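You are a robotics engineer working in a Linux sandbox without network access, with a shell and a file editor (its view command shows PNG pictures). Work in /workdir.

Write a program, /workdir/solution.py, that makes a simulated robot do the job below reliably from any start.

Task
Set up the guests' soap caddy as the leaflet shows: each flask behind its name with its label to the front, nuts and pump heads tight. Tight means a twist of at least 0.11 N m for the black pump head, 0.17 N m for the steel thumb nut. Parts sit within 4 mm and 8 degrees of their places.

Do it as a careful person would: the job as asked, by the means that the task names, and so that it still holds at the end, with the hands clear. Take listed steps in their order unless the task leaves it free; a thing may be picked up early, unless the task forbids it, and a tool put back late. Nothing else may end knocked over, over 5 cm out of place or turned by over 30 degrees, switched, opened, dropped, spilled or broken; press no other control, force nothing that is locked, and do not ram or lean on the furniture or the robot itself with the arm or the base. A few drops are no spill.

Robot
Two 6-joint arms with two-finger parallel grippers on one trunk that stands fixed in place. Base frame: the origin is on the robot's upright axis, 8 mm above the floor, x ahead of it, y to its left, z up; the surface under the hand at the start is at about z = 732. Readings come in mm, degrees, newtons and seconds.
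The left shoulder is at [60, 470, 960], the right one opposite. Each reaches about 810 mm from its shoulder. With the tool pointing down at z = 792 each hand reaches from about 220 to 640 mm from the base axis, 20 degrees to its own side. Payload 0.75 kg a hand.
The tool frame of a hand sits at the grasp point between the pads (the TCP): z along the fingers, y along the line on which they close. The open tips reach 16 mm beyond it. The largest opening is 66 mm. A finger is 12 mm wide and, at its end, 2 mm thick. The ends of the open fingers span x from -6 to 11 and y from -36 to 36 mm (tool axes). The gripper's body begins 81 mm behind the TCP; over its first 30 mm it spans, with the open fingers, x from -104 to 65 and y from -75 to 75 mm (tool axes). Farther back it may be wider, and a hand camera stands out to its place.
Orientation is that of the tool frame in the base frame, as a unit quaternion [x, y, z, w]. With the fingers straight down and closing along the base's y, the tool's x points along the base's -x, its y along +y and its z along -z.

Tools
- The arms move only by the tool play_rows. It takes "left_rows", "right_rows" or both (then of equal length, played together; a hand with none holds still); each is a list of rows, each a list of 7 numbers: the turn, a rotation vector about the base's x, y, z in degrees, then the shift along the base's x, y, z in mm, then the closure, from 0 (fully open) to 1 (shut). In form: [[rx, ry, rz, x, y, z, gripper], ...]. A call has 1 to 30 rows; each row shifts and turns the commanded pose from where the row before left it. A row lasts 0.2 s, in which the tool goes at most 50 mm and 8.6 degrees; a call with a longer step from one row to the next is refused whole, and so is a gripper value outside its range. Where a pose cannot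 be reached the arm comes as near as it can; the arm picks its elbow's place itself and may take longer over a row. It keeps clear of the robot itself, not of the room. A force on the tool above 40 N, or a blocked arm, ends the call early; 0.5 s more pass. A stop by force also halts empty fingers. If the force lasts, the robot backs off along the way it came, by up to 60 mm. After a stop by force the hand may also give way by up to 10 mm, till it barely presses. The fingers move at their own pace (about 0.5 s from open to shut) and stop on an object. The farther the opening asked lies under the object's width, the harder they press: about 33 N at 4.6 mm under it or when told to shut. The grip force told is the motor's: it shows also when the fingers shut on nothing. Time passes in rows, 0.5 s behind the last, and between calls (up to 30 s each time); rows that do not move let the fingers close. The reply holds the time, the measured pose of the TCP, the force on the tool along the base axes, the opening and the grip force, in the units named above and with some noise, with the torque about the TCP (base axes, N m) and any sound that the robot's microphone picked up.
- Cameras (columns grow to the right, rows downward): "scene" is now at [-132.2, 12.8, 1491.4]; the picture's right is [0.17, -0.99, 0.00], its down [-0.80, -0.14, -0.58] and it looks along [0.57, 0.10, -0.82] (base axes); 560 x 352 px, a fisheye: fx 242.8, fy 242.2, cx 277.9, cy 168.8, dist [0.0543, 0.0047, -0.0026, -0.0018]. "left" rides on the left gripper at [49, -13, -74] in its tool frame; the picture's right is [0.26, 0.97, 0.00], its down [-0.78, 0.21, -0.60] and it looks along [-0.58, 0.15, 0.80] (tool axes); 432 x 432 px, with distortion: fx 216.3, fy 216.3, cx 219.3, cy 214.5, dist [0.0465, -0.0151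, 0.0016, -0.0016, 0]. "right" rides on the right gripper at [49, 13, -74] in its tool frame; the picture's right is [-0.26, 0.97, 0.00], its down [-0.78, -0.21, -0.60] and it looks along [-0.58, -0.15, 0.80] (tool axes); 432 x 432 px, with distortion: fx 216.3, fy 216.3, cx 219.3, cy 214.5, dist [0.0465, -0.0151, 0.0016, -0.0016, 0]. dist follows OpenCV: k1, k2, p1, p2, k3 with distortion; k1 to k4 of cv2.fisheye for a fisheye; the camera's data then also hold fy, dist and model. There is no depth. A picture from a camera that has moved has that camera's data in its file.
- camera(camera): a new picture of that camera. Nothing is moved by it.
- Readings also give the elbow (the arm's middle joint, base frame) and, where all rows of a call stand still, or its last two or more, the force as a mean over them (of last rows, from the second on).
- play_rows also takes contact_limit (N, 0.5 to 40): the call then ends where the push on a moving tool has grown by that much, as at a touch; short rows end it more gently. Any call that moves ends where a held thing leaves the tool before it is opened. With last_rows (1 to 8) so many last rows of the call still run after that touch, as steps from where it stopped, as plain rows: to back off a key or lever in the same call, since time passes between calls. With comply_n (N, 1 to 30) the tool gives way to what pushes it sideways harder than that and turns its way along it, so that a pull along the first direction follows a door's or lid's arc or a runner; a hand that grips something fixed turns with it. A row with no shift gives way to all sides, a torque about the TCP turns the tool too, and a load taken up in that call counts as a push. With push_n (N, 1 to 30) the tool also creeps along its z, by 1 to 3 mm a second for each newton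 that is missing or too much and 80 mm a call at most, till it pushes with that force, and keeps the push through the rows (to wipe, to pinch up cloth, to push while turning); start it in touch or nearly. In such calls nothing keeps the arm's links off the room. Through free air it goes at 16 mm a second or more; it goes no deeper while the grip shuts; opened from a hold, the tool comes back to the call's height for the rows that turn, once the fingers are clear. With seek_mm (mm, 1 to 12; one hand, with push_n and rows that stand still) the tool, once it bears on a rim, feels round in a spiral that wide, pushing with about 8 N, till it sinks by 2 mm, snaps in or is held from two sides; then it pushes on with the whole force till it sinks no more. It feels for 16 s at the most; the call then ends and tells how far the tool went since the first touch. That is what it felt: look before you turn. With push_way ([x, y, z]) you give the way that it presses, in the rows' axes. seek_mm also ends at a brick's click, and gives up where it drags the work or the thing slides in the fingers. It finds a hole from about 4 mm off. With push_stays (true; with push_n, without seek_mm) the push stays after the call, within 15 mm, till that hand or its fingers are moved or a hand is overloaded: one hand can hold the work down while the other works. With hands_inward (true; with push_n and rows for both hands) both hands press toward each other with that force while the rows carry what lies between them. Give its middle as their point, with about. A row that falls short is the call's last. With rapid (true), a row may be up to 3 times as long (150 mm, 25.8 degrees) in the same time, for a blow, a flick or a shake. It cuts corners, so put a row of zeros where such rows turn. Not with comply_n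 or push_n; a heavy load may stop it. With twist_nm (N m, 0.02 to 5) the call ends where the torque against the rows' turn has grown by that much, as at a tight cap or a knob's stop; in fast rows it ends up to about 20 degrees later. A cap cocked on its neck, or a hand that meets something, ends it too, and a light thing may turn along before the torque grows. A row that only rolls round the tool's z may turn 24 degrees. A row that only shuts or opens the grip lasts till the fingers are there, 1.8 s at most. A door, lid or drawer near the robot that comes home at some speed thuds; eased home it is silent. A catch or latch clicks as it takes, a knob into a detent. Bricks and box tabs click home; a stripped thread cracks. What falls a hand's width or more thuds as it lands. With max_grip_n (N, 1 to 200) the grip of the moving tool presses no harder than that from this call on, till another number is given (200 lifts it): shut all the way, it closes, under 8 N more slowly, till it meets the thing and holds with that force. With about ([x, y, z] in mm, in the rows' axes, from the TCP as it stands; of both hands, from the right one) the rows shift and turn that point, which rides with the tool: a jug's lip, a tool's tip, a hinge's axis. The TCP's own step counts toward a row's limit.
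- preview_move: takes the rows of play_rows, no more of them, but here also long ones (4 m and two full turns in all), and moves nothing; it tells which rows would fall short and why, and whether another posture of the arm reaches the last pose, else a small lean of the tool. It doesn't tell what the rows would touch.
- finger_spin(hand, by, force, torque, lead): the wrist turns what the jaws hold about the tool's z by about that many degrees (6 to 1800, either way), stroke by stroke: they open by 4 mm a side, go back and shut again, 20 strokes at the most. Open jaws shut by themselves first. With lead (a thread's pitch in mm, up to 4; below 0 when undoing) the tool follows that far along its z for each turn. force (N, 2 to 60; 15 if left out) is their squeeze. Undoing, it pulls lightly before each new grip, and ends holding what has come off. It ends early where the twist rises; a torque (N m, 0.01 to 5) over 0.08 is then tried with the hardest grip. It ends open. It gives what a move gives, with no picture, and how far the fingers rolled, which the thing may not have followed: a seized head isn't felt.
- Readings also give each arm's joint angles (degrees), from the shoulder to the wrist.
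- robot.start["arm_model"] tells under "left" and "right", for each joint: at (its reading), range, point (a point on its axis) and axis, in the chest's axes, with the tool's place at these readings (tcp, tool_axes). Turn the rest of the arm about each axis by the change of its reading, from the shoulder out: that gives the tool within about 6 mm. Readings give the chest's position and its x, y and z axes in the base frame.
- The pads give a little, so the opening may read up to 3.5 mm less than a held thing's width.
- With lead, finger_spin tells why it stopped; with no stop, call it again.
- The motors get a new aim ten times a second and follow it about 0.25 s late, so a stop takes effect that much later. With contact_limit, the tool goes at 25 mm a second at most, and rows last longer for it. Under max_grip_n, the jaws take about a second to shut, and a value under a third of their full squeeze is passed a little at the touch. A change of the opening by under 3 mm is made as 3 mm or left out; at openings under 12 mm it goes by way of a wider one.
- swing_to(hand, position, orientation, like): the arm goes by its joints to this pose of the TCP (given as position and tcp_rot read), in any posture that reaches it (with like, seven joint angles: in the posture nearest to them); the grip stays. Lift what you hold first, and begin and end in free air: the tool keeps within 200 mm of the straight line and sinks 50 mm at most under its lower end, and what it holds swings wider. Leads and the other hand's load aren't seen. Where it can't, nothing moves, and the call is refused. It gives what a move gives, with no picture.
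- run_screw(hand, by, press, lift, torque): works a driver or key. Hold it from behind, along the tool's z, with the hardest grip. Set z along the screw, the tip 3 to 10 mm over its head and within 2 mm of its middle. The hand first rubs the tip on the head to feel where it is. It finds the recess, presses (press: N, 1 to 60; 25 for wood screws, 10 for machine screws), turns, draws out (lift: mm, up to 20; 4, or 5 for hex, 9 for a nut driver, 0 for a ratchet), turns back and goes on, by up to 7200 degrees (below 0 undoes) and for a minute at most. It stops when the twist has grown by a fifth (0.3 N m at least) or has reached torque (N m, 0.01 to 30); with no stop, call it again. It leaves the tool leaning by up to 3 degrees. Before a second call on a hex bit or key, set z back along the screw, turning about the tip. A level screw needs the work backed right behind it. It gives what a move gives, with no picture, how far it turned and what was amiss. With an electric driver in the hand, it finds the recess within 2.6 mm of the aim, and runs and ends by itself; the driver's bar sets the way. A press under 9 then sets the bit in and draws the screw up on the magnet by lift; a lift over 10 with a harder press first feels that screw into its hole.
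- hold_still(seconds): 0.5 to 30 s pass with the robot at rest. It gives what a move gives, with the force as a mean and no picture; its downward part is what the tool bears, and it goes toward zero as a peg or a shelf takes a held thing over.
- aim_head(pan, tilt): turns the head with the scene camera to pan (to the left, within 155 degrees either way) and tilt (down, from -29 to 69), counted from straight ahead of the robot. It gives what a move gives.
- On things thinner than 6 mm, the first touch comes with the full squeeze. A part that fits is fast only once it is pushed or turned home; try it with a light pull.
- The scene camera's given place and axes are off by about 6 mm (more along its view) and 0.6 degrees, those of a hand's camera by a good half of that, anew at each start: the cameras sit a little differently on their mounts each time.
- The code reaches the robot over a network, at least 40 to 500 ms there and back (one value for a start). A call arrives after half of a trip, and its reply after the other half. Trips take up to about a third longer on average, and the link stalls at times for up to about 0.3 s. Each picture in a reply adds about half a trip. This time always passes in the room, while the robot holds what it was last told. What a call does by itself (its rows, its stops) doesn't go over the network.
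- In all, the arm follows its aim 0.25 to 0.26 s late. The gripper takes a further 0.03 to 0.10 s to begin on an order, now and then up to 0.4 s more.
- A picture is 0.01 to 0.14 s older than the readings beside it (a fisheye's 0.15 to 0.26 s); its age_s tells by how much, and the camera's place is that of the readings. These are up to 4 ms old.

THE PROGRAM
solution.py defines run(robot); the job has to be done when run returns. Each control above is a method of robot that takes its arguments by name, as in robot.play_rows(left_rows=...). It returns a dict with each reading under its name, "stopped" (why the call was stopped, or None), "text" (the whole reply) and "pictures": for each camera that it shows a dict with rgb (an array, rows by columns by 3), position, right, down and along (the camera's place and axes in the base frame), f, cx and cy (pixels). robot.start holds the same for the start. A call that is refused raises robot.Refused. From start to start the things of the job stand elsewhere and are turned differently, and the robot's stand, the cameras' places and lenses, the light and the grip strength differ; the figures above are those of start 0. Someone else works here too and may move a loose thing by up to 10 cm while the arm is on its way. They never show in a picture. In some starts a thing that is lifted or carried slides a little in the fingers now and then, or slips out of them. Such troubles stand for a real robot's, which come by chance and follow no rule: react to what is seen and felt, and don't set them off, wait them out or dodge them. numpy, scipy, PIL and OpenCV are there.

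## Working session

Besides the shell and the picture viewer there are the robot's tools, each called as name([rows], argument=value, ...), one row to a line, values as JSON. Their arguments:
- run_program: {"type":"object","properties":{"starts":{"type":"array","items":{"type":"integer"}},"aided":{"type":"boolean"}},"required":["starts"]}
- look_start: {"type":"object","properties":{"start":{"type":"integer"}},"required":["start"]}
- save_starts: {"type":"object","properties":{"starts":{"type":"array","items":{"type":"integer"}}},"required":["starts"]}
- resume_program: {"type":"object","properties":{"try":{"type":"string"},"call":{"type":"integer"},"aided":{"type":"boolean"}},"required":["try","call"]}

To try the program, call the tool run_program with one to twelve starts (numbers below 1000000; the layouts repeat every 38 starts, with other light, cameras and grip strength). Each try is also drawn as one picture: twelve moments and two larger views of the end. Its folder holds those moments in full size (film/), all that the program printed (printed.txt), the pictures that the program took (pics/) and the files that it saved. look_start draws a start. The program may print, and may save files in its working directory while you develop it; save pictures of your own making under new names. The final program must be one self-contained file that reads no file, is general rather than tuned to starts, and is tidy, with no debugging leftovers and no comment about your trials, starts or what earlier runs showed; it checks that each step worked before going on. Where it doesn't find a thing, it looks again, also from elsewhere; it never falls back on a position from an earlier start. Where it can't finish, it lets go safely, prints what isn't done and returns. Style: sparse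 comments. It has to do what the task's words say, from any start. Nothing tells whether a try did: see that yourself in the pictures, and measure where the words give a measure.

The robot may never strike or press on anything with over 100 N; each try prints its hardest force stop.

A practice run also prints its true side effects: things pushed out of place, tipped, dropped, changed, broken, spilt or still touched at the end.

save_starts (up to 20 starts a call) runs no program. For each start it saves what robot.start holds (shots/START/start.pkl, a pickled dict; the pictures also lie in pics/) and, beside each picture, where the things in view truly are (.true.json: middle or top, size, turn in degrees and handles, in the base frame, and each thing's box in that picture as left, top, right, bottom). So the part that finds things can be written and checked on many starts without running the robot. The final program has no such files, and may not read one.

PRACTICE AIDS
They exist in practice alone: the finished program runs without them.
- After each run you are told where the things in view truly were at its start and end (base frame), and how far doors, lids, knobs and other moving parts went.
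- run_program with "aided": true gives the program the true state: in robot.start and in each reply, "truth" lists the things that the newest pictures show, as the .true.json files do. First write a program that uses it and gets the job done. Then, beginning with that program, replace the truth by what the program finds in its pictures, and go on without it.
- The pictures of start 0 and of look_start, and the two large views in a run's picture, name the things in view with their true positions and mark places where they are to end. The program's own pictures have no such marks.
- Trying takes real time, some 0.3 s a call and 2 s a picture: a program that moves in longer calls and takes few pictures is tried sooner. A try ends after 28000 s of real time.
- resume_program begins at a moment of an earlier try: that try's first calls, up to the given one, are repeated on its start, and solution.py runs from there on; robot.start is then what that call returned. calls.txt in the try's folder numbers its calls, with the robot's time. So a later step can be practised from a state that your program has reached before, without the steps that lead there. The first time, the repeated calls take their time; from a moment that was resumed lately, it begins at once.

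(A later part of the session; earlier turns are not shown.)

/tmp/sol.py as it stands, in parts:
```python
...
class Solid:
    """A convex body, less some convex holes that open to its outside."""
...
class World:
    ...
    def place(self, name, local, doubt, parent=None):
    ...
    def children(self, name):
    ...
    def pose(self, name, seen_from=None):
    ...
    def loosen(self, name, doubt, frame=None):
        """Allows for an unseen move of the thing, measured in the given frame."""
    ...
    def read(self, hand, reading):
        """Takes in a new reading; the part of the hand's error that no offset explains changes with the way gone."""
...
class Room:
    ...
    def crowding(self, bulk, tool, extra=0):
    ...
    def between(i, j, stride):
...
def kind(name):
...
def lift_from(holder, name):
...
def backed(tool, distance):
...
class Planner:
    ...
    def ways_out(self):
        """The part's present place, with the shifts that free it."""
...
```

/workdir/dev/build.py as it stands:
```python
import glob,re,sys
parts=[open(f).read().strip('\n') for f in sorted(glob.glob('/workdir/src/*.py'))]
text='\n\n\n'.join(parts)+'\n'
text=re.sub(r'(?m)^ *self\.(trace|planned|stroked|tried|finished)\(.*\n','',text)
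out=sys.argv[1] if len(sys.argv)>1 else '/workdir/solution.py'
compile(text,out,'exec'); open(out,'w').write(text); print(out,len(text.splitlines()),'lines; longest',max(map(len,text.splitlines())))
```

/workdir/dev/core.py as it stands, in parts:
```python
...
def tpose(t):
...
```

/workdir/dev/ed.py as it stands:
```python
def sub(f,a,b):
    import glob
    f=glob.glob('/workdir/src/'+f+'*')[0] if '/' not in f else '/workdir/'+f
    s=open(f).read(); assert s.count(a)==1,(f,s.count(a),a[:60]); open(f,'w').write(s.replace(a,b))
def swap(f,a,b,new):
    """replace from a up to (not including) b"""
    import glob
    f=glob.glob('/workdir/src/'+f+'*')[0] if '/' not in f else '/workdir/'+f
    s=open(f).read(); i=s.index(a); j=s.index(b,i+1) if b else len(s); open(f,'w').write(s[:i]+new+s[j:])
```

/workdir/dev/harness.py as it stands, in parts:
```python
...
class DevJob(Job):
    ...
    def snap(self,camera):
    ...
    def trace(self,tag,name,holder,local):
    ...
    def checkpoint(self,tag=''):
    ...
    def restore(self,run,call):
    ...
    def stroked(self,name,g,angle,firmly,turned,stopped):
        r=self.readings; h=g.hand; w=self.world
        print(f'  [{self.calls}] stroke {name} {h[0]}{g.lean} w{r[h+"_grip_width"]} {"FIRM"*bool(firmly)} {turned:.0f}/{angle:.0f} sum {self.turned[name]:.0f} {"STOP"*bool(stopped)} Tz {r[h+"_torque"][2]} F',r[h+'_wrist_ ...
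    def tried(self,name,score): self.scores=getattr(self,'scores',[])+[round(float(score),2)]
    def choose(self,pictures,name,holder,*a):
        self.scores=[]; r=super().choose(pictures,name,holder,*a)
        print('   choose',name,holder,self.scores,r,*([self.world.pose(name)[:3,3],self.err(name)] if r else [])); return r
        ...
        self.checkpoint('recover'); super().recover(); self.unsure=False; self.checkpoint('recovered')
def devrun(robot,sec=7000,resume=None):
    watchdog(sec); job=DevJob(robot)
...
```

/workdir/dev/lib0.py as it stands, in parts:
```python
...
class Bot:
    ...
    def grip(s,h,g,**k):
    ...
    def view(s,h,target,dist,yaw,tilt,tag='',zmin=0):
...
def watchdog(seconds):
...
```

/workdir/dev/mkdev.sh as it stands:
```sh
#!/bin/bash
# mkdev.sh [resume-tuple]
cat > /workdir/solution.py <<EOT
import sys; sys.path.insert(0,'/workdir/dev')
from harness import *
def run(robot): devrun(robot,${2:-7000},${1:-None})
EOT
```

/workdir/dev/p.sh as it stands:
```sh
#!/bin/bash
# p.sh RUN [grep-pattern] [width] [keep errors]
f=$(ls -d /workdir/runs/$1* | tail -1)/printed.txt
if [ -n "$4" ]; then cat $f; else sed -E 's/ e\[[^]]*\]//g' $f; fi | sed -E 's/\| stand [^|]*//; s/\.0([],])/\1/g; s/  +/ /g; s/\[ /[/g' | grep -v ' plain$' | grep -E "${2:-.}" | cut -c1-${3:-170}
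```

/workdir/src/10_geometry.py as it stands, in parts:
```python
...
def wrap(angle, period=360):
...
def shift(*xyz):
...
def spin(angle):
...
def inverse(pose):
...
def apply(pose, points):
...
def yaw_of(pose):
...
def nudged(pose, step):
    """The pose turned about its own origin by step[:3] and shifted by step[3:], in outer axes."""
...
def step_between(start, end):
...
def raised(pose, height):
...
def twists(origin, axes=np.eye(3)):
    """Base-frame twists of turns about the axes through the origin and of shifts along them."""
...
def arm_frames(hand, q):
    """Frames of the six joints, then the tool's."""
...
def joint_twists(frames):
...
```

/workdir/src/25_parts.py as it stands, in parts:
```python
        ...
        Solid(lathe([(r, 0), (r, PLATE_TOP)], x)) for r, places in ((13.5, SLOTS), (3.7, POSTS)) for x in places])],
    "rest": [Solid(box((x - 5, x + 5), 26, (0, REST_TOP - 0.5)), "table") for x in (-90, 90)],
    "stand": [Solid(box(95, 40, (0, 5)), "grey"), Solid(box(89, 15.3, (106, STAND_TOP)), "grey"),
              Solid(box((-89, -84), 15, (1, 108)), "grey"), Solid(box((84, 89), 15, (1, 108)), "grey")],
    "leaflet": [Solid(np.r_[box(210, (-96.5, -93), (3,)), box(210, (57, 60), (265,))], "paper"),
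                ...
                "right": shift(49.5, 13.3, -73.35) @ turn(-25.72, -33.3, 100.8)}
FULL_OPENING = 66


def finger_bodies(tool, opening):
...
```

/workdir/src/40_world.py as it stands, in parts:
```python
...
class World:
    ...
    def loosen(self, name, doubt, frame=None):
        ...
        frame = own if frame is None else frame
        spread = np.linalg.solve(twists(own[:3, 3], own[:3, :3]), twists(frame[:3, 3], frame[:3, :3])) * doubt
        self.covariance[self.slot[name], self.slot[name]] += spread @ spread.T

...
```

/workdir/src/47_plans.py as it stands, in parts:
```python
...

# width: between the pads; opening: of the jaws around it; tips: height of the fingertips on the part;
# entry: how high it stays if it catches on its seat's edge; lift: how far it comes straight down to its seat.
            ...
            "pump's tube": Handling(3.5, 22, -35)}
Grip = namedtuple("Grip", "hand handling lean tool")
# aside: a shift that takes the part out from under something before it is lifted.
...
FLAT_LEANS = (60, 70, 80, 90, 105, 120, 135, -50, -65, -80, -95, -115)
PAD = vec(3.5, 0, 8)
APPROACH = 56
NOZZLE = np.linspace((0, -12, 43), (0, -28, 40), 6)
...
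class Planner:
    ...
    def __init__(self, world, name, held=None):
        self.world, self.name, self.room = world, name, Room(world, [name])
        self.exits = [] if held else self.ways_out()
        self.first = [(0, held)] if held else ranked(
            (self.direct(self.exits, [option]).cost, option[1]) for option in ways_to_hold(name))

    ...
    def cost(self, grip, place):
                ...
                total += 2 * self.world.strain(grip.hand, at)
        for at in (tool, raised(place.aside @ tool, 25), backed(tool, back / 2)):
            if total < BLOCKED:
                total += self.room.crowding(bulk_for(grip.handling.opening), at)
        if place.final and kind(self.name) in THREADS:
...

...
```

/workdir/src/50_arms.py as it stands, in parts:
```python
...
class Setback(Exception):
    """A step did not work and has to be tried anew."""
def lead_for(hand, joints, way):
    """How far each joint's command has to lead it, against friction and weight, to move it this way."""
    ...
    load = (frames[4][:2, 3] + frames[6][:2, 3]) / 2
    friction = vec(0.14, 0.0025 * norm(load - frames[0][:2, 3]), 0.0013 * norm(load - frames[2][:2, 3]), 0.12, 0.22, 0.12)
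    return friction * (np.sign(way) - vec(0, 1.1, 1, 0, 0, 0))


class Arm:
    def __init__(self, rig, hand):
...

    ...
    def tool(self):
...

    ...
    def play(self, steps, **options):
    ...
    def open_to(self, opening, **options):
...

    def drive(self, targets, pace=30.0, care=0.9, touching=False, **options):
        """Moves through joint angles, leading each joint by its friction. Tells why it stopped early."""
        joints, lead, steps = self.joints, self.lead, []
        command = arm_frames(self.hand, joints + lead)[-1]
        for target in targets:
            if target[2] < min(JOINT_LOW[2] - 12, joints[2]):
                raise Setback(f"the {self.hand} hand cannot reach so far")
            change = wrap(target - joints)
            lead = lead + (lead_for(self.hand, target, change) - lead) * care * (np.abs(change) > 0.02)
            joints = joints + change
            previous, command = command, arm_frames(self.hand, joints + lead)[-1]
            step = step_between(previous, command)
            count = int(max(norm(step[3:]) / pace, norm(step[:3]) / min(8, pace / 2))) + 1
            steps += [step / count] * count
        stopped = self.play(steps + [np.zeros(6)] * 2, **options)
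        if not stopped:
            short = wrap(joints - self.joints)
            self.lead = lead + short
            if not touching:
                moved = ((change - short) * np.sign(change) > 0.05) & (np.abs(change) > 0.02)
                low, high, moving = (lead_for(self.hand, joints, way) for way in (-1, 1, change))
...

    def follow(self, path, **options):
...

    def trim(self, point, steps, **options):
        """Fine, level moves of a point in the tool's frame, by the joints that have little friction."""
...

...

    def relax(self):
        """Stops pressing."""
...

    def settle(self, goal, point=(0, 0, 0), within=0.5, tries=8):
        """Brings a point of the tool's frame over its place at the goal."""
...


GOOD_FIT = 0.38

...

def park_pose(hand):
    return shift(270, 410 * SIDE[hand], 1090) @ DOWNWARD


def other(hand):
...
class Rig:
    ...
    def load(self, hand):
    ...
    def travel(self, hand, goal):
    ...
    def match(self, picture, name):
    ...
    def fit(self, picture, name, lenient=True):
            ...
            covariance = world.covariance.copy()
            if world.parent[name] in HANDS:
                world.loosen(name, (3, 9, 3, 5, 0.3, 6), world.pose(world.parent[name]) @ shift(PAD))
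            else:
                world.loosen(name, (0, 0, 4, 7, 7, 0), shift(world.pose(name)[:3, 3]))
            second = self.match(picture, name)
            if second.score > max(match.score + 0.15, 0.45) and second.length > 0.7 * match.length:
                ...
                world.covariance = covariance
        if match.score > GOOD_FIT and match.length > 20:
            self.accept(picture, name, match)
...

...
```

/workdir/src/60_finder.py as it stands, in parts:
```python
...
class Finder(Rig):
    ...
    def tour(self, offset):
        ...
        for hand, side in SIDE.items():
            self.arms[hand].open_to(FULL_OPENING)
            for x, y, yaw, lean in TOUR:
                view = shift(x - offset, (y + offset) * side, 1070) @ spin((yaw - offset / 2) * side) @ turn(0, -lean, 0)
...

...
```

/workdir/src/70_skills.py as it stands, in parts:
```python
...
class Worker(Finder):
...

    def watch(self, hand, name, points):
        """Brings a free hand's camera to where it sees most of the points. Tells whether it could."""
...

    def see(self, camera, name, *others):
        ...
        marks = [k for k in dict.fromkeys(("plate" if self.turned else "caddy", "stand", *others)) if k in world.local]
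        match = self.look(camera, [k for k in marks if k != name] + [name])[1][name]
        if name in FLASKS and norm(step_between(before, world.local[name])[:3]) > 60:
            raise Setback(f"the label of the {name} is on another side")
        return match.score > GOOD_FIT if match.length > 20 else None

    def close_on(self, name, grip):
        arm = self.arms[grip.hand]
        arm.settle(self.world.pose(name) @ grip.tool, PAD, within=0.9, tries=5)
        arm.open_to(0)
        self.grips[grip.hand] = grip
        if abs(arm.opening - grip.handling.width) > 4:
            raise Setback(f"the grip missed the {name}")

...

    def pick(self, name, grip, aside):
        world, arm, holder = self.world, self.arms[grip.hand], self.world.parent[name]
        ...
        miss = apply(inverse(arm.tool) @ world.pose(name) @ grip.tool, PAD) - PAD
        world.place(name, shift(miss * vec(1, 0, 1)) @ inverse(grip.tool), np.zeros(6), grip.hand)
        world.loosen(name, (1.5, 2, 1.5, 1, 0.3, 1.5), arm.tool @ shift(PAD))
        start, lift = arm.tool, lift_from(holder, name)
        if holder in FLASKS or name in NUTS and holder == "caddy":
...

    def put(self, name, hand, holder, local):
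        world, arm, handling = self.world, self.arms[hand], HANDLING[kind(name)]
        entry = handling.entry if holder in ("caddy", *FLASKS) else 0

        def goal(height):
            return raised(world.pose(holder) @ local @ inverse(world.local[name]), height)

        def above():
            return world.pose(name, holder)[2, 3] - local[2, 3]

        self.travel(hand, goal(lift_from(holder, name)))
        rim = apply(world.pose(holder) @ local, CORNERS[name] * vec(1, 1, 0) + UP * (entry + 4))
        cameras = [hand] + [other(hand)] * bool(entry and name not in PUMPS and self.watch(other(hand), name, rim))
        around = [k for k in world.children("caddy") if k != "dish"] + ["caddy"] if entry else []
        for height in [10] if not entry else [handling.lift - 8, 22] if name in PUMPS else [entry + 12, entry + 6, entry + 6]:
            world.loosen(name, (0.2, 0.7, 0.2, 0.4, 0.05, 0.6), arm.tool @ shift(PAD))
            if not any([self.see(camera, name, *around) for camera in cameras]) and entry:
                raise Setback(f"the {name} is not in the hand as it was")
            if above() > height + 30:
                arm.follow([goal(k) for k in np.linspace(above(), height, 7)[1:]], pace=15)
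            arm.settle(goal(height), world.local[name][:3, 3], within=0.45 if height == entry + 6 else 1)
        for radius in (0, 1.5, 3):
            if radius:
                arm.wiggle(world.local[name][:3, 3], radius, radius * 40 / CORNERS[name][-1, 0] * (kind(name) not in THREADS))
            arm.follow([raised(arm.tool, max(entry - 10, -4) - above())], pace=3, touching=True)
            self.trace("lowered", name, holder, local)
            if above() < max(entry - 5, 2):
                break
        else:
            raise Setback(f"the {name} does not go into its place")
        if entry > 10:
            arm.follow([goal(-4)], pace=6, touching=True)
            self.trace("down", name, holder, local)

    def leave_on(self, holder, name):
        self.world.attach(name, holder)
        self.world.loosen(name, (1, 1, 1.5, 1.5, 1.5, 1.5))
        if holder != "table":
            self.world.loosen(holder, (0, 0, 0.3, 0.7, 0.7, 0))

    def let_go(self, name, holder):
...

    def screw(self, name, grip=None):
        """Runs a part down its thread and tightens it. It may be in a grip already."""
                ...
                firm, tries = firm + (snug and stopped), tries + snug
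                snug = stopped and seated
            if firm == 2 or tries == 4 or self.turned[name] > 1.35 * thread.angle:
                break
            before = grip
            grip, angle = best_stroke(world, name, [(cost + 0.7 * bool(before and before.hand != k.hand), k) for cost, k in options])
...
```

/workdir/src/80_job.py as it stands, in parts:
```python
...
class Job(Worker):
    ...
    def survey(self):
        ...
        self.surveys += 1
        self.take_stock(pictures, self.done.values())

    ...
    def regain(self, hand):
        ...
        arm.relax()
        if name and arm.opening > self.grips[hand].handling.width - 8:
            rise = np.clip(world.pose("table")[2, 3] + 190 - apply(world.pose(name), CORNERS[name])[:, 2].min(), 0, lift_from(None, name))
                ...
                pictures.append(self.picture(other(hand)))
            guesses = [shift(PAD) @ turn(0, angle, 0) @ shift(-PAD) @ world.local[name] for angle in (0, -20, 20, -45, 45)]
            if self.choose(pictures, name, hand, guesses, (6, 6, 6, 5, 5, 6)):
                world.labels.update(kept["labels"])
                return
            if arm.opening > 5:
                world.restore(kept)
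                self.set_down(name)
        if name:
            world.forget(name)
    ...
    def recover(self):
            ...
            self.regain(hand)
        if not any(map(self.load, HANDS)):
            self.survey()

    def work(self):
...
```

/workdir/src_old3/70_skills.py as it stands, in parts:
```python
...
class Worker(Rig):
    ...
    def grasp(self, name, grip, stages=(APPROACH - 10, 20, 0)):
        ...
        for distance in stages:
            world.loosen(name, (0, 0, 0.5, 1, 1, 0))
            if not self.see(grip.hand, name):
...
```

```bash
cd /workdir; dev/p.sh 038_start380 . 190 e | awk '/== \[55\]/,/\[126\] lowered/' | cut -c1-150; grep "\[179\]" runs/038_start380/printed.txt | cut -c170-600; python3 dev/show.py 038_start380 "[33,34,35,36,49,50]" 400 3 z
```

```text
== [55] dish right lean 45 w1.5 to caddy cost 6.0 [0. -31.1 10. ] 180 True
#17 [60] right caddy 0.65/284/4.5 e[0.1 0.3 -4.9 -4.7] | dish 0.78/285/2.4 e[0.4 -5.8 -4.9 -5.4]
#18 [62] right caddy 0.64/212/2.3 e[0.1 0.6 -4.9 -5. ] | dish 0.81/268/0.7 e[0.2 -7.1 -4.7 -5.9]
#19 [64] right caddy 0.78/120/1.5 e[0.2 0.5 -5. -4.9] | dish 0.81/272/1.6 e[-0.1 -6.9 -4.5 -5.7]
#20 [69] right caddy 0.64/220/1.9 e[0.2 0.6 -5. -4.8] | dish 0.82/202/0.8 e[-0.1 -6.7 -3.7 -6.2]
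#21 [74] right caddy 0.75/355/5.3 e[0.1 -0.1 -5.3 -4.3] | dish 0.82/201/2.1 e[-0.4 -0.5 -4.3 -7.5]
#22 [75] left caddy 0.63/1032/3.6 e[0.2 -0.4 -4.6 -4. ] | dish 0.46/213/3.4 e[0. -0.2 -6.1 -6.3]
#23 [80] right caddy 0.76/465/1.3 e[0.2 -0.4 -4.7 -3.8] | dish 0.82/206/0.6 e[-0. -0.4 -6.5 -5.8]
#24 [81] left caddy 0.62/1041/0.8 e[0.3 -0.4 -4.6 -3.7] | dish 0.44/218/1.5 e[-0.1 -0.3 -6.5 -5.6]
#25 [84] right caddy 0.78/370/1.6 e[0.3 -0.4 -4.6 -3.7] | dish 0.81/207/1.0 e[0.3 -1.2 -6.4 -5.6]
#26 [85] left caddy 0.62/1051/0.4 e[0.3 -0.4 -4.6 -3.6] | dish 0.47/213/1.1 e[0.3 -1.2 -6.8 -5.4]
 [86] lowered dish [-0.1 -0.6 -0.2 1.7 -3.4 3.5] [-12.4, -7.5, 6.5] 2.2
 [88] lowered dish [0.3 -1.4 -0.4 4.6 -5.2 3.2] [-11.1, -7.6, 7.9] 2.2
 [90] lowered dish [0.4 -2.2 -0.6 7. -8.3 3. ] [-11.8, -8.3, 7.4] 2.2
Setback at the drip dish: the dish does not go into its place
** CHECKPOINT 90 t 193.3 cpu 58 recover
 choose dish right [-0.03, -0.03, 0.14, -0.02, -0.06, -0.04] True [588.8 -18.7 758.8] e[-0.2 2.8 -8.7 -13.2]
** CHECKPOINT 97 t 204.1 cpu 60 recovered
== [97] dish right lean 45 w1.5 to caddy cost 4.8 [0. -31.1 10. ] 180 True
#29 [102] right caddy 0.64/660/2.2 e[0.3 -0.3 -4.8 -3.4] | dish 0.62/272/1.4 e[-0.2 0.5 -9.9 -13.2]
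#30 [103] left caddy 0.61/1126/2.8 e[0.3 -0.5 -4.5 -3.3] | dish 0.50/212/5.5 e[-0.3 0.2 -12.6 -12. ]
#31 [106] right caddy 0.69/640/3.1 e[0.3 -0.6 -4.5 -3.2] | dish 0.66/278/0.8 e[-0.5 0.8 -11.9 -13.1]
#32 [107] left caddy 0.60/1116/1.3 e[0.3 -0.6 -4.5 -3.2] | dish 0.48/214/2.3 e[-0.6 1.1 -12.1 -12.7]
#33 [116] right caddy 0.74/485/1.6 e[0.3 -0.6 -4.5 -3.1] | dish 0.65/276/0.9 e[-0.6 0.8 -11.9 -12.9]
#34 [117] left caddy 0.60/1121/0.8 e[0.3 -0.6 -4.5 -3.1] | dish 0.45/212/1.5 e[-0.7 0.9 -12.2 -12.8]
 [126] lowered dish [0.7 0.5 -0.4 0.1 0. -1. ] [-8.4, -5.2, 3.2] 2.2
asured one ['right hand out of reach, approached as far as the arm can: row 1 (row 1: joint 2 at its end (1 is at the shoulder); short by 7.0 mm and 1.0 degrees)']
212
```

View /workdir/pics/m.png

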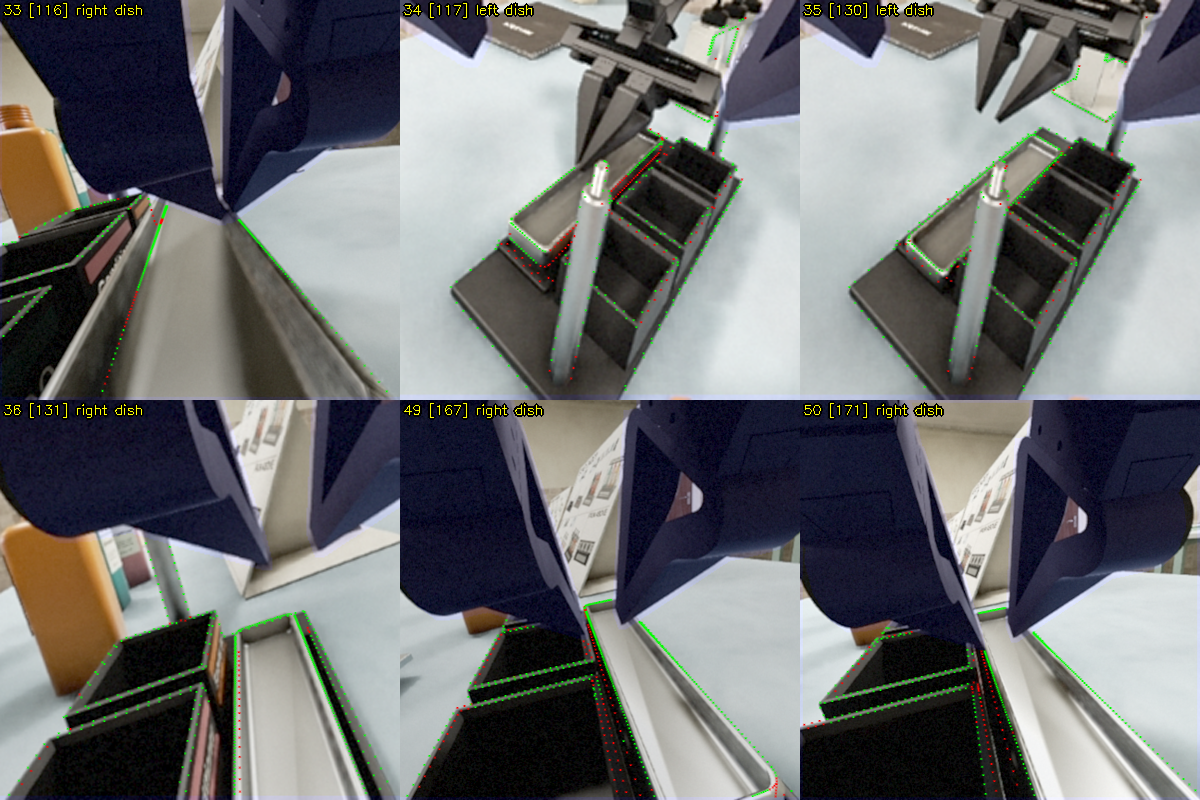

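```bash
cd /workdir; python3 dev/show.py 038_start384 "[106,110,111,112]" 432 4 ; cp pics/m.png pics/a.png; python3 dev/show.py 038_start380 "[168,182,185,186]" 432 4 z; python3 -c "
import cv2,numpy as np
cv2.imwrite('/workdir/pics/m.png',np.vstack([cv2.imread('/workdir/pics/a.png'),cv2.imread('/workdir/pics/m.png')]))"
```

```text
169
212
```

View /workdir/pics/m.png

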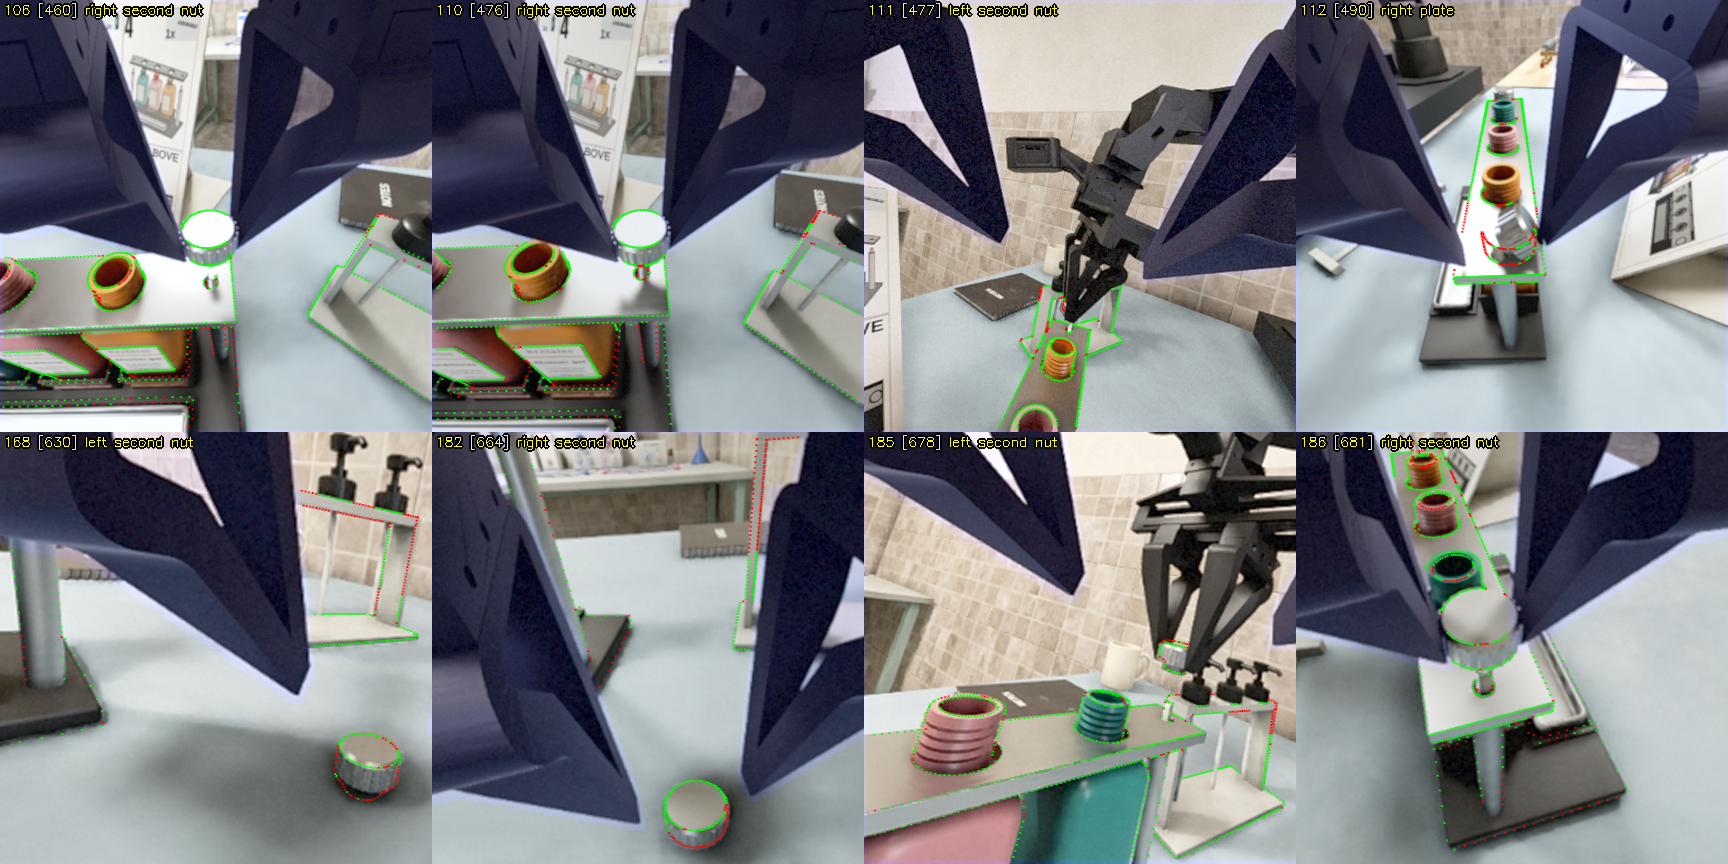

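```bash
cd /workdir; cp -r src src_old4; grep -n "loosen(" src/*.py | cut -c1-150; python3 dev/show.py 038_start380 "[200,201,202,203]" 432 4 n
```

```text
src/40_world.py:83:    def loosen(self, name, doubt, frame=None):
src/50_arms.py:239:                world.loosen(name, (3, 9, 3, 5, 0.3, 6), world.pose(world.parent[name]) @ shift(PAD))
src/50_arms.py:241:                world.loosen(name, (0, 0, 4, 7, 7, 0), shift(world.pose(name)[:3, 3]))
src/60_finder.py:50:            world.loosen(name, doubt, shift(world.pose(name)[:3, 3]))
src/60_finder.py:109:                world.loosen(name, (0, 0, 2, 3, 3, 0), shift(world.pose(name)[:3, 3]))
src/70_skills.py:44:            world.loosen(name, (0, 0, 0.5, 1, 1, 0), shift(world.pose(name)[:3, 3]))
src/70_skills.py:66:        world.loosen(name, (1.5, 2, 1.5, 1, 0.3, 1.5), arm.tool @ shift(PAD))
src/70_skills.py:91:            world.loosen(name, (0.2, 0.7, 0.2, 0.4, 0.05, 0.6), arm.tool @ shift(PAD))
src/70_skills.py:112:        self.world.loosen(name, (1, 1, 1.5, 1.5, 1.5, 1.5))
src/70_skills.py:114:            self.world.loosen(holder, (0, 0, 0.3, 0.7, 0.7, 0))
src/70_skills.py:162:            world.loosen(world.parent[name], (0.1, 0.1, 0.5, 0.3, 0.3, 0))
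src/70_skills.py:163:        world.loosen("caddy", (0, 0, 0.2, 0.5, 0.5, 0))
src/80_job.py:72:        world.loosen(name, (0.5, 0.5, 1, 1, 1, 1.5))
212
```

View /workdir/pics/m.png

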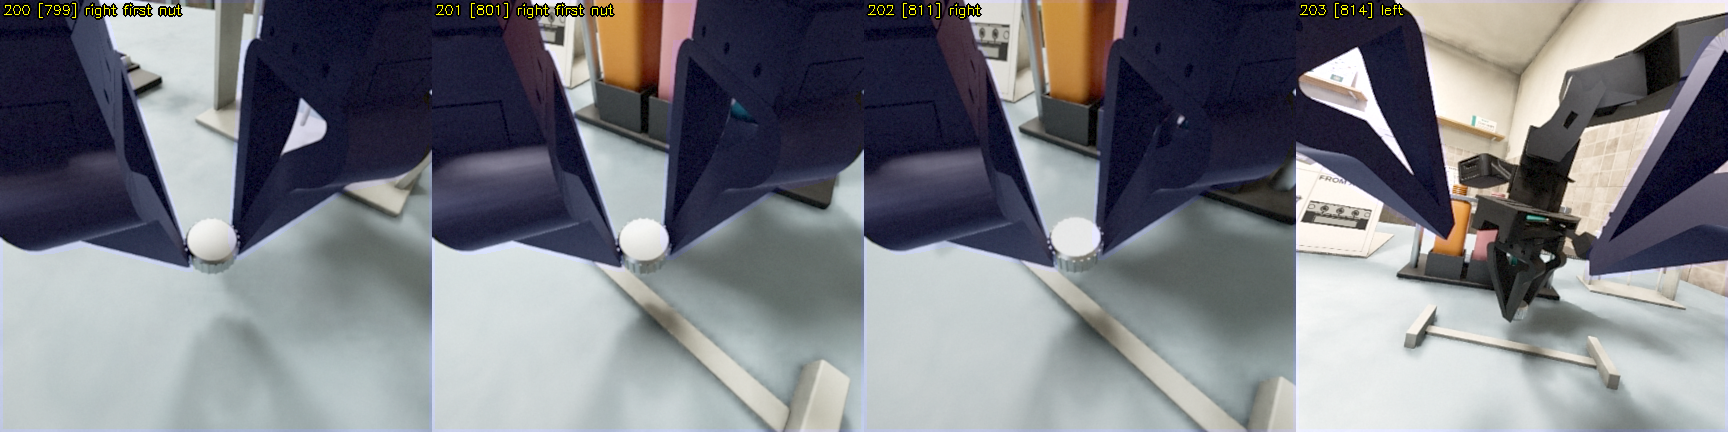

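```bash
cd /workdir; cat > /tmp/e.py <<'EOF'
import sys; sys.path.insert(0,'/workdir/dev')
from ed import *
sub('25','''for x in (-90, 90)],
''','''for x in (-90, 90)]
    + [Solid(box(86, 6, (0, 4)), "table")],
''')
sub('25','FULL_OPENING = 66\n','FULL_OPENING = 66\nPAD = vec(3.5, 0, 8)\n')
sub('47','PAD = vec(3.5, 0, 8)\n','')
swap('40','    def loosen(','        spread =','''    def loosen(self, name, doubt):
        """Allows for an unseen move of a thing: about the pads in the tool's axes if it is held, else in the base's."""
        own, parent = self.pose(name), self.parent[name]
        frame = self.pose(parent) @ shift(PAD) if parent in HANDS else shift(own[:3, 3])
''')
swap('47','# width: between','Grip = named','''# width: between the pads; opening: of the jaws around it; tips: height of the fingertips on the part.
# Heights over its seat: lift, from where it comes straight down; entry, where it can catch; inside, where it is past that.
Handling = namedtuple("Handling", "width opening tips lift entry inside", defaults=(0, 0, 0))
HANDLING = {"dish": Handling(1.5, 17.5, 6, 26, 5.5, 2.2), "flask": Handling(23, 43, 124, 56, 34.5, 29),
            "plate": Handling(42, 53, -3, 40, 21, 10), "nut": Handling(23, 37, 2.5, 25, 3, 1.5),
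            "pump": Handling(31.5, 44, 2.5, 118, 8, 4), "pump's top": Handling(21, 34, 37.5),
            "pump's tube": Handling(3.5, 22, -35)}
''')
sub('47','''        self.exits = [] if held else self.ways_out()
''','''        self.exits, self.leeway = ([], 4) if held else (self.ways_out(), 0)
''')
sub('47','''        for at in (tool, raised(place.aside @ tool, 25), backed(tool, back / 2)):
            if total < BLOCKED:
                total += self.room.crowding(bulk_for(grip.handling.opening), at)''','''        for at in (tool, raised(place.aside @ tool, 25), backed(tool, back / 2)):
            if total < BLOCKED:
                total += self.room.crowding(bulk_for(grip.handling.opening), raised(at, self.leeway))''')
swap('50','    friction = vec(','class Arm','''    friction = vec(0.13, 0.47 + 0.00165 * norm(load - frames[0][:2, 3]), 0.3, 0.15, 0.22, 0.1)
    return friction * (np.sign(way) - vec(0, 1, 1, 0, 0, 0))


''')
swap('50','    def drive(self','        stopped = self.play(steps','''    def drive(self, targets, pace=30.0, care=0.9, touching=False, **options):
        """Moves through joint angles, leading each joint by its friction. Tells why it stopped early."""
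        joints, lead, steps = self.joints, self.lead, []

        def advance(start, change, stride):
            step = step_between(*[arm_frames(self.hand, k)[-1] for k in (start, start + change)])
            count = int(max(norm(step[3:]) / stride, norm(step[:3]) / min(8, stride / 2))) + 1
            steps.extend([step / count] * count)

        for target in targets:
            if target[2] < min(JOINT_LOW[2] - 12, joints[2]):
                raise Setback(f"the {self.hand} hand cannot reach so far")
            change = wrap(target - joints)
            slack = (lead_for(self.hand, target, change) - lead) * care * (np.abs(change) > 0.02)
            early = slack * (np.abs(slack).max() > 0.45)
            if early.any():
                advance(joints + lead, early, 35)
            advance(joints + lead + early, change + slack - early, pace)
            joints, lead = joints + change, lead + slack
''')
swap('50','    def trim(self','    def relax','''    def miss(self, goal, point):
        """The turn that is missing to the goal, and the shift of a point in the tool's frame."""
        return np.r_[step_between(self.tool, goal)[:3], apply(goal, point) - apply(self.tool, point)]

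    def trim(self, goal, point, sink=0.0, **options):
        """A fine move of a point toward the upright through its goal. The shoulder, which sticks most, only ever sinks."""
        weights, joints, step = vec(0.5, 0.5, 2, 3, 3, 0.1 + bool(sink)), self.joints, self.miss(goal, point)
        gain = np.linalg.solve(twists(apply(self.tool, point)), joint_twists(arm_frames(self.hand, joints)))
        solver = np.linalg.pinv(gain * vec(1, bool(sink), 0, 1, 1, 1) * weights[:, None], 1e-4) * weights
        return self.drive([joints + solver @ np.r_[0.85 * step[:5], -sink]], care=0.8, **options)

    def lower(self, goal, point, entry, until):
        """Sinks a point toward its goal in short steps, each aimed anew, until it is low enough or bears on something."""
        heights, waits = [-self.miss(goal, point)[5]], 0
        while len(heights) < 25 and heights[-1] > until:
            steps = 3 if heights[-1] < entry + 4 else 7
            if len(heights) > steps and heights[-1 - steps] - heights[-1] < 2:
                break
            miss = self.miss(goal, point)
            aiming = waits < 3 and entry + 1 < heights[-1] < entry + 7 and norm(miss[2:5]) > 0.9
            stopped = self.trim(goal, point, 0 if aiming else 2.7)
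            if stopped:
                raise Setback(stopped)
            waits += aiming
            heights += [-self.miss(goal, point)[5]] * (not aiming)
        stalled = len(heights) > 3 and heights[-1] > until
        self.lead[1] += 0.9 * stalled
        return heights[-1]

    def feel(self, goal, point, until, yaw):
        """Slides a point that bears on an edge round its goal. Tells whether it has dropped in."""
        for k, (radius, bearing) in enumerate([(1.7, 60 * k) for k in range(6)] + [(3.2, 36 * k) for k in range(10)]):
            aim = nudged(goal @ shift(point), np.r_[0, 0, yaw * (k % 3 - 1), apply(spin(bearing), (radius, 0, 0))])
            self.trim(aim @ shift(-point), point, touching=True)
            if -self.miss(goal, point)[5] < until:
                return True
        return False

    def tug(self):
        """Pulls upward with a few newtons and lets off again. Tells how far the hand rose."""
        start, joints = self.tool, self.joints
        self.follow([raised(start, 13)], care=1, touching=True)
        rise = self.tool[2, 3] - start[2, 3]
        if rise < 6.5:
            self.drive([joints + vec(0, 0.05, 0, 0, 0, 0)], touching=True)
        return rise

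''')
swap('50','    def settle(self','GOOD_FIT = ','''    def settle(self, goal, point, within, tries=4):
        """Brings a point of the tool's frame over its place at the goal."""
        for _ in range(tries):
            miss = self.miss(goal, point)
            if norm(miss[3:]) > 3 or norm(miss[:2]) > 1.2:
                stopped = self.follow([goal], care=0.85)
            elif norm(miss[2:5]) > within:
                stopped = self.trim(goal, point)
            else:
                return
            if stopped:
                raise Setback(stopped)


''')
sub('50','''def park_pose(''','''def fits(name, match):
    """Whether a match shows the thing; None if it is out of view. A nut's lower edges fade into its shadow."""
    return bool(match.score > GOOD_FIT - 0.08 * (name in NUTS)) if match.length > 20 else None


def park_pose(''')
swap('50','''            if world.parent[name] in HANDS:
''','            second = ','''            world.loosen(name, (2, 9, 2, 5, 0.3, 6) if world.parent[name] in HANDS else (0, 0, 4, 7, 7, 0))
''')
sub('50','if match.score > GOOD_FIT and match.length > 20:','if fits(name, match):')
sub('60','doubt, shift(world.pose(name)[:3, 3]))','doubt)')
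sub('60','(0, 0, 2, 3, 3, 0), shift(world.pose(name)[:3, 3]))','(0, 0, 2, 3, 3, 0))')
sub('60','''            self.arms[hand].open_to(FULL_OPENING)
            for x, y''','''            if not self.load(hand):
                self.arms[hand].open_to(FULL_OPENING)
            for x, y''')
sub('70','(0, 0, 0.5, 1, 1, 0), shift(world.pose(name)[:3, 3]))','(0, 0, 0.5, 1, 1, 0))')
sub('70','0.3, 1.5), arm.tool @ shift(PAD))','0.3, 1.5))')
sub('70','return match.score > GOOD_FIT if match.length > 20 else None','return fits(name, matches[name])')
sub('70','''        match = self.look(camera, [k for k in marks if k != name] + [name])[1][name]
''','''        matches = self.look(camera, [k for k in marks if k != name] + [name])[1]
        if sum((matches[k].score - 0.25) * matches[k].length for k in others) < -20:
            raise Setback("the caddy is not where it was")
''')
sub('70','within=0.9, tries=5','within=1, tries=5')
swap('70','    def put(self','    def leave_on','''    def put(self, name, hand, holder, local):
        world, arm, handling = self.world, self.arms[hand], HANDLING[kind(name)]
        entry = handling.entry if holder in ("caddy", *FLASKS) else 0
        around = [k for k in world.children("caddy") if k != "dish"] + ["caddy"] if entry else []

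        def goal(height=0.0):
            return raised(world.pose(holder) @ local @ inverse(world.local[name]), height), world.local[name][:3, 3]

        def look():
            world.loosen(name, (0.2, 0.7, 0.2, 0.4, 0.05, 0.6))
            seen = [self.see(camera, name, *around) for camera in cameras]
            if not self.has_hold(hand) or not any(seen) and (entry or False in seen):
                raise Setback(f"the {name} is not in the hand as it was")
            return -arm.miss(*goal())[5]

        self.travel(hand, goal(lift_from(holder, name))[0])
        cameras = [hand]
        if entry and name not in PUMPS:
            rim = apply(world.pose(holder) @ local, CORNERS[name][::2] * vec(0.7, 0.7, 0))
            if self.watch(other(hand), name, np.r_[rim + UP * (entry + 4), rim + UP * (handling.lift + 9)]):
                cameras.append(other(hand))
        for height in [12] if not entry else [handling.lift - 8, 30, entry + 9] if name in PUMPS else [entry + 13, entry + 9]:
            above = look()
            if above > height + 30:
                arm.follow([goal(k)[0] for k in np.linspace(above, height, 7)[1:]], pace=15)
            arm.settle(*goal(np.clip(above, height - 5, height)), within=1.5)
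        if entry:
            look()
        height = arm.lower(*goal(), entry, handling.inside if entry else -3)
        self.trace("lowered", name, holder, local)
        if entry and height > handling.inside:
            if height > entry + 6 or not arm.feel(*goal(), max(handling.inside, height - 4), 0.6 * (kind(name) not in THREADS)):
                raise Setback(f"the {name} does not go into its place")
            self.trace("felt", name, holder, local)
            height = arm.lower(*goal(), entry, handling.inside)
        if entry and height <= handling.inside:
            arm.follow([goal(-3)[0]], pace=6, touching=True)
        if look() > (3.5 if entry else 6):
            raise Setback(f"the {name} does not go down")
        self.trace("down", name, holder, local)

''')
sub('70','''    def watch(self''','''    def has_hold(self, hand):
        return self.arms[hand].opening > self.grips[hand].handling.width / 2

    def watch(self''')
sub('70','''        if abs(arm.opening - grip.handling.width) > 4:''','''        if abs(arm.opening - grip.handling.width) > 4 or not self.has_hold(grip.hand):''')
sub('70','''                snug = stopped and seated
''','''                snug = stopped and seated
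                if count == 0 and name in NUTS and not self.is_fast(name, grip.hand):
                    raise Setback(f"the {name} has not taken its thread")
''')
sub('70','''    def screw(self''','''    def is_fast(self, name, hand):
        """Tries a part with a light pull before it is first let go; if it comes along, it stays in the hand."""
        local, rise = self.world.pose(name, hand), self.arms[hand].tug()
        self.tried("rise", rise)
        if rise > 6.5:
            del self.turned[name]
            self.take(name, hand, local)
        return rise <= 6.5

    def screw(self''')
sub('70','''        world.place(name, shift(miss * vec(1, 0, 1)) @ inverse(grip.tool), np.zeros(6), grip.hand)
        world.loosen(name, (1.5, 2, 1.5, 1, 0.3, 1.5))
''','''        self.take(name, grip.hand, shift(miss * vec(1, 0, 1)) @ inverse(grip.tool))
''')
sub('70','''    def pick(self''','''    def take(self, name, hand, local):
        self.world.place(name, local, np.zeros(6), hand)
        self.world.loosen(name, (1.5, 2, 1.5, 1, 0.3, 1.5))

    def pick(self''')
sub('80','arm.opening > self.grips[hand].handling.width - 8','self.has_hold(hand)')
sub('80','(0, -20, 20, -45, 45)]','(0, -12, 12, -25, 25, -45, 45, -70, 70)]')
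sub('80','(6, 6, 6, 5, 5, 6)','(1.5, 5, 1.5, 4, 0.3, 4)')
sub('80','''            if arm.opening > 5:
                world.restore(kept)
                self.set_down(name)
''','''            world.restore(kept)
            self.set_down(name)
''')
sub('80','''        if not any(map(self.load, HANDS)):
            self.survey()
''','''        self.survey()
''')
sub('80','self.take_stock(pictures, self.done.values())','self.take_stock(pictures, [*self.done.values(), *map(self.load, HANDS)])')
sub('dev/harness.py',"    def tried(self,name,score): ","    def tried(self,name,score):\n        if name=='rise': print('  tug rise',round(score,1))\n        ")
sub('dev/harness.py',"""{r[h+"_torque"][2]} F'""","""{r[h+"_torque"][2]} g{r[h+"_grip_force"]} true {[(t["centre"][2],t["yaw"]) for t in self.truth or [] if kind(name) in t["name"] and norm(t["centre"]-w.pose(name)[:3,3])<35]} F'""")
EOF
python3 /tmp/e.py; dev/mkdev.sh; python3 -c "import solution"
```

```text
(no output)
```

```bash
cd /workdir; cat > /tmp/e.py <<'EOF'
import sys; sys.path.insert(0,'/workdir/dev')
from ed import *
swap('50','    def feel(self','    def tug','')
swap('50','    def lower(self','    def tug','''    def lower(self, goal, point, entry, until):
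        """Sinks a point toward its goal in short steps, each aimed anew. Tells whether it got low enough."""
        heights, waits = [-self.miss(goal, point)[5]], 0
        while len(heights) < 25 and heights[-1] > until:
            steps = 3 if heights[-1] < entry + 4 else 7
            if len(heights) > steps and heights[-1 - steps] - heights[-1] < 2:
                self.lead[1] += 0.3 * steps
                break
            aiming = waits < 3 and entry + 1.5 < heights[-1] < entry + 7 and norm(self.miss(goal, point)[2:5]) > 0.9
            stopped = self.trim(goal, point, 0 if aiming else 2.7)
            if stopped:
                raise Setback(stopped)
            waits += aiming
            heights += [] if aiming else [-self.miss(goal, point)[5]]
            self.rig.tried("step", self.miss(goal, point))
        return heights[-1] <= until

''')
sub('70','raise Setback("the caddy is not where it was")','raise Setback(f"the {others[-1]} is not where it was")')
swap('70','    def put(self','    def leave_on','''    def carrying(self, name, holder, local, height=0.0):
        """The tool pose that has a held part at a height over a place, and the part's foot in the tool's frame."""
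        grip = self.world.local[name]
        return raised(self.world.pose(holder) @ local @ inverse(grip), height), grip[:3, 3]

    def check_load(self, name, cameras, around=()):
        self.world.loosen(name, (0.2, 0.7, 0.2, 0.4, 0.05, 0.6))
        seen = [self.see(camera, name, *around) for camera in cameras]
        if not self.has_hold(cameras[0]) or False in seen and True not in seen:
            raise Setback(f"the {name} is not in the hand as it was")

    def hover(self, name, holder, local, heights, cameras, around=()):
        """Brings a held part down over a place in stages, with looks in between."""
        arm = self.arms[cameras[0]]
        self.check_load(name, cameras, around)
        for height in heights:
            above = -arm.miss(*self.carrying(name, holder, local))[5]
            if above > height + 30:
                arm.follow([self.carrying(name, holder, local, k)[0] for k in np.linspace(above, height, 7)[1:]], pace=15)
            arm.settle(*self.carrying(name, holder, local, np.clip(above, height - 5, height)), within=1.5)
            self.check_load(name, cameras, around)

    def put(self, name, hand, holder, local):
        arm = self.arms[hand]
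        self.travel(hand, self.carrying(name, holder, local, lift_from(holder, name))[0])
        if holder not in ("table", "rest"):
            return self.insert(name, hand, holder, local)
        self.hover(name, holder, local, [14], [hand])
        arm.lower(*self.carrying(name, holder, local), entry=0, until=-4)
        self.trace("lowered", name, holder, local)
        if -arm.miss(*self.carrying(name, holder, local))[5] > 8:
            raise Setback(f"something is under the {name}")

    def insert(self, name, hand, holder, local):
        """Lowers a part into a seat. Where it catches, it is lifted and tried again a little to one side."""
        world, arm, cameras = self.world, self.arms[hand], [hand]
        lift, entry, inside = HANDLING[kind(name)][3:]
        around = [k for k in world.children("caddy") if k != "dish"] + ["caddy"]
        rim = apply(world.pose(holder) @ local, CORNERS[name][::2] * vec(0.7, 0.7, 0))
        if name not in PUMPS and self.watch(other(hand), name, np.r_[rim + UP * (entry + 4), rim + UP * (lift + 9)]):
            cameras.append(other(hand))
        self.hover(name, holder, local, [lift - 8, 30, entry + 9] if name in PUMPS else [entry + 13, entry + 9], cameras, around)
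        for k in range(10):
            aside = apply(spin(137.5 * k), (np.sqrt(k) * (2 if name in FLASKS else 1.1), 0, 0))
            aim = shift(aside) @ local @ spin(0.4 * wrap(k, 3))
            entered = arm.lower(*self.carrying(name, holder, aim), entry, inside)
            self.trace("lowered", name, holder, local)
            arm.follow([self.carrying(name, holder, aim, -3 if entered else entry + 13)[0]], pace=6, touching=entered)
            self.check_load(name, cameras, around)
            if entered:
                break
        self.trace("down", name, holder, local)
        if not entered or np.any(np.abs(step_between(local, world.pose(name, holder))) > (5, 5, 8, 5, 5, 4.5)):
            raise Setback(f"the {name} does not go into its place")

''')
sub('dev/harness.py',"if name=='rise': print('  tug rise',round(score,1))","if name=='rise': return print('  tug rise',round(score,1))\n        if name=='step': return print('   step',score[2:])")
sub('dev/build.py',r"self\.(trace",r"self\.(rig\.)?(trace")
EOF
python3 /tmp/e.py; python3 -c "import solution"
```

```text
(no output)
```

```bash
cd /workdir; ls runs/038_start384 | grep -v state_; cat > /tmp/e.py <<'EOF'
import sys; sys.path.insert(0,'/workdir/dev')
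from ed import *
swap('dev/harness.py','def devrun',None,'''def verdict(T):
    C=[tpose(t) for t in T if 'bottle caddy' in t['name']]; out=[]
    want={'dish':[(0,-31.1,17)],'teal':[(-62,ROW,81)],'pink':[(0,ROW,81)],'orange':[(62,ROW,81)],'lock':[(0,ROW,134)],'nut':[(x,ROW,145) for x in POSTS],'pump':[(x,ROW-7,113) for x in SLOTS]}
    for t in T if C else []:
        for k,W in want.items():
            if k in t['name']:
                e=min((apply(inverse(C[0]),t['centre'])-w for w in W),key=norm); y=wrap(t['yaw']-yaw_of(C[0]),180 if k in('dish','lock') else 1 if k=='nut' else 360)
                out.append(k[:2]+('' if norm(e)<2.6 and abs(y)<3 else f'{e}/{y:.0f}'))
    return ' '.join(out)
def devrun(robot,sec=7000,resume=None,stop=None):
    out=sys.stdout; sys.stdout=open('log.txt','w',buffering=1)
    watchdog(sec); job=DevJob(robot)
    if resume: job.restore(*resume)
    else: job.begin()
    if stop: del STEPS_ALL[stop:]
    try: job.work()
    except BaseException as e: print('!! CRASH',traceback.format_exc()); job.checkpoint('crash')
    job.finish(); job.checkpoint('end'); job.snap('scene'); sys.stdout=out
    L=open('log.txt').read().split('\\n'); n=0
    for l in L:
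        if l.startswith('** '): n=l.split()[2]
        if l.startswith(('Setback','!!','Not done','The caddy')): print(n,l.replace('Setback at the ','')[:90])
    print('pecks',sum('lowered' in l for l in L),'moves',sum(l.startswith('==') for l in L),'cpu',round(time.process_time()),verdict(job.truth or []))
''')
sub('dev/harness.py',"    if stop: del STEPS_ALL[stop:]\n","")
EOF
python3 /tmp/e.py; sed -i 's/printed.txt/log.txt/' dev/p.sh; python3 -c "import solution"
```

```text
calls.txt
film
film.png
pics
printed.txt
shots.pkl
solution.py
```

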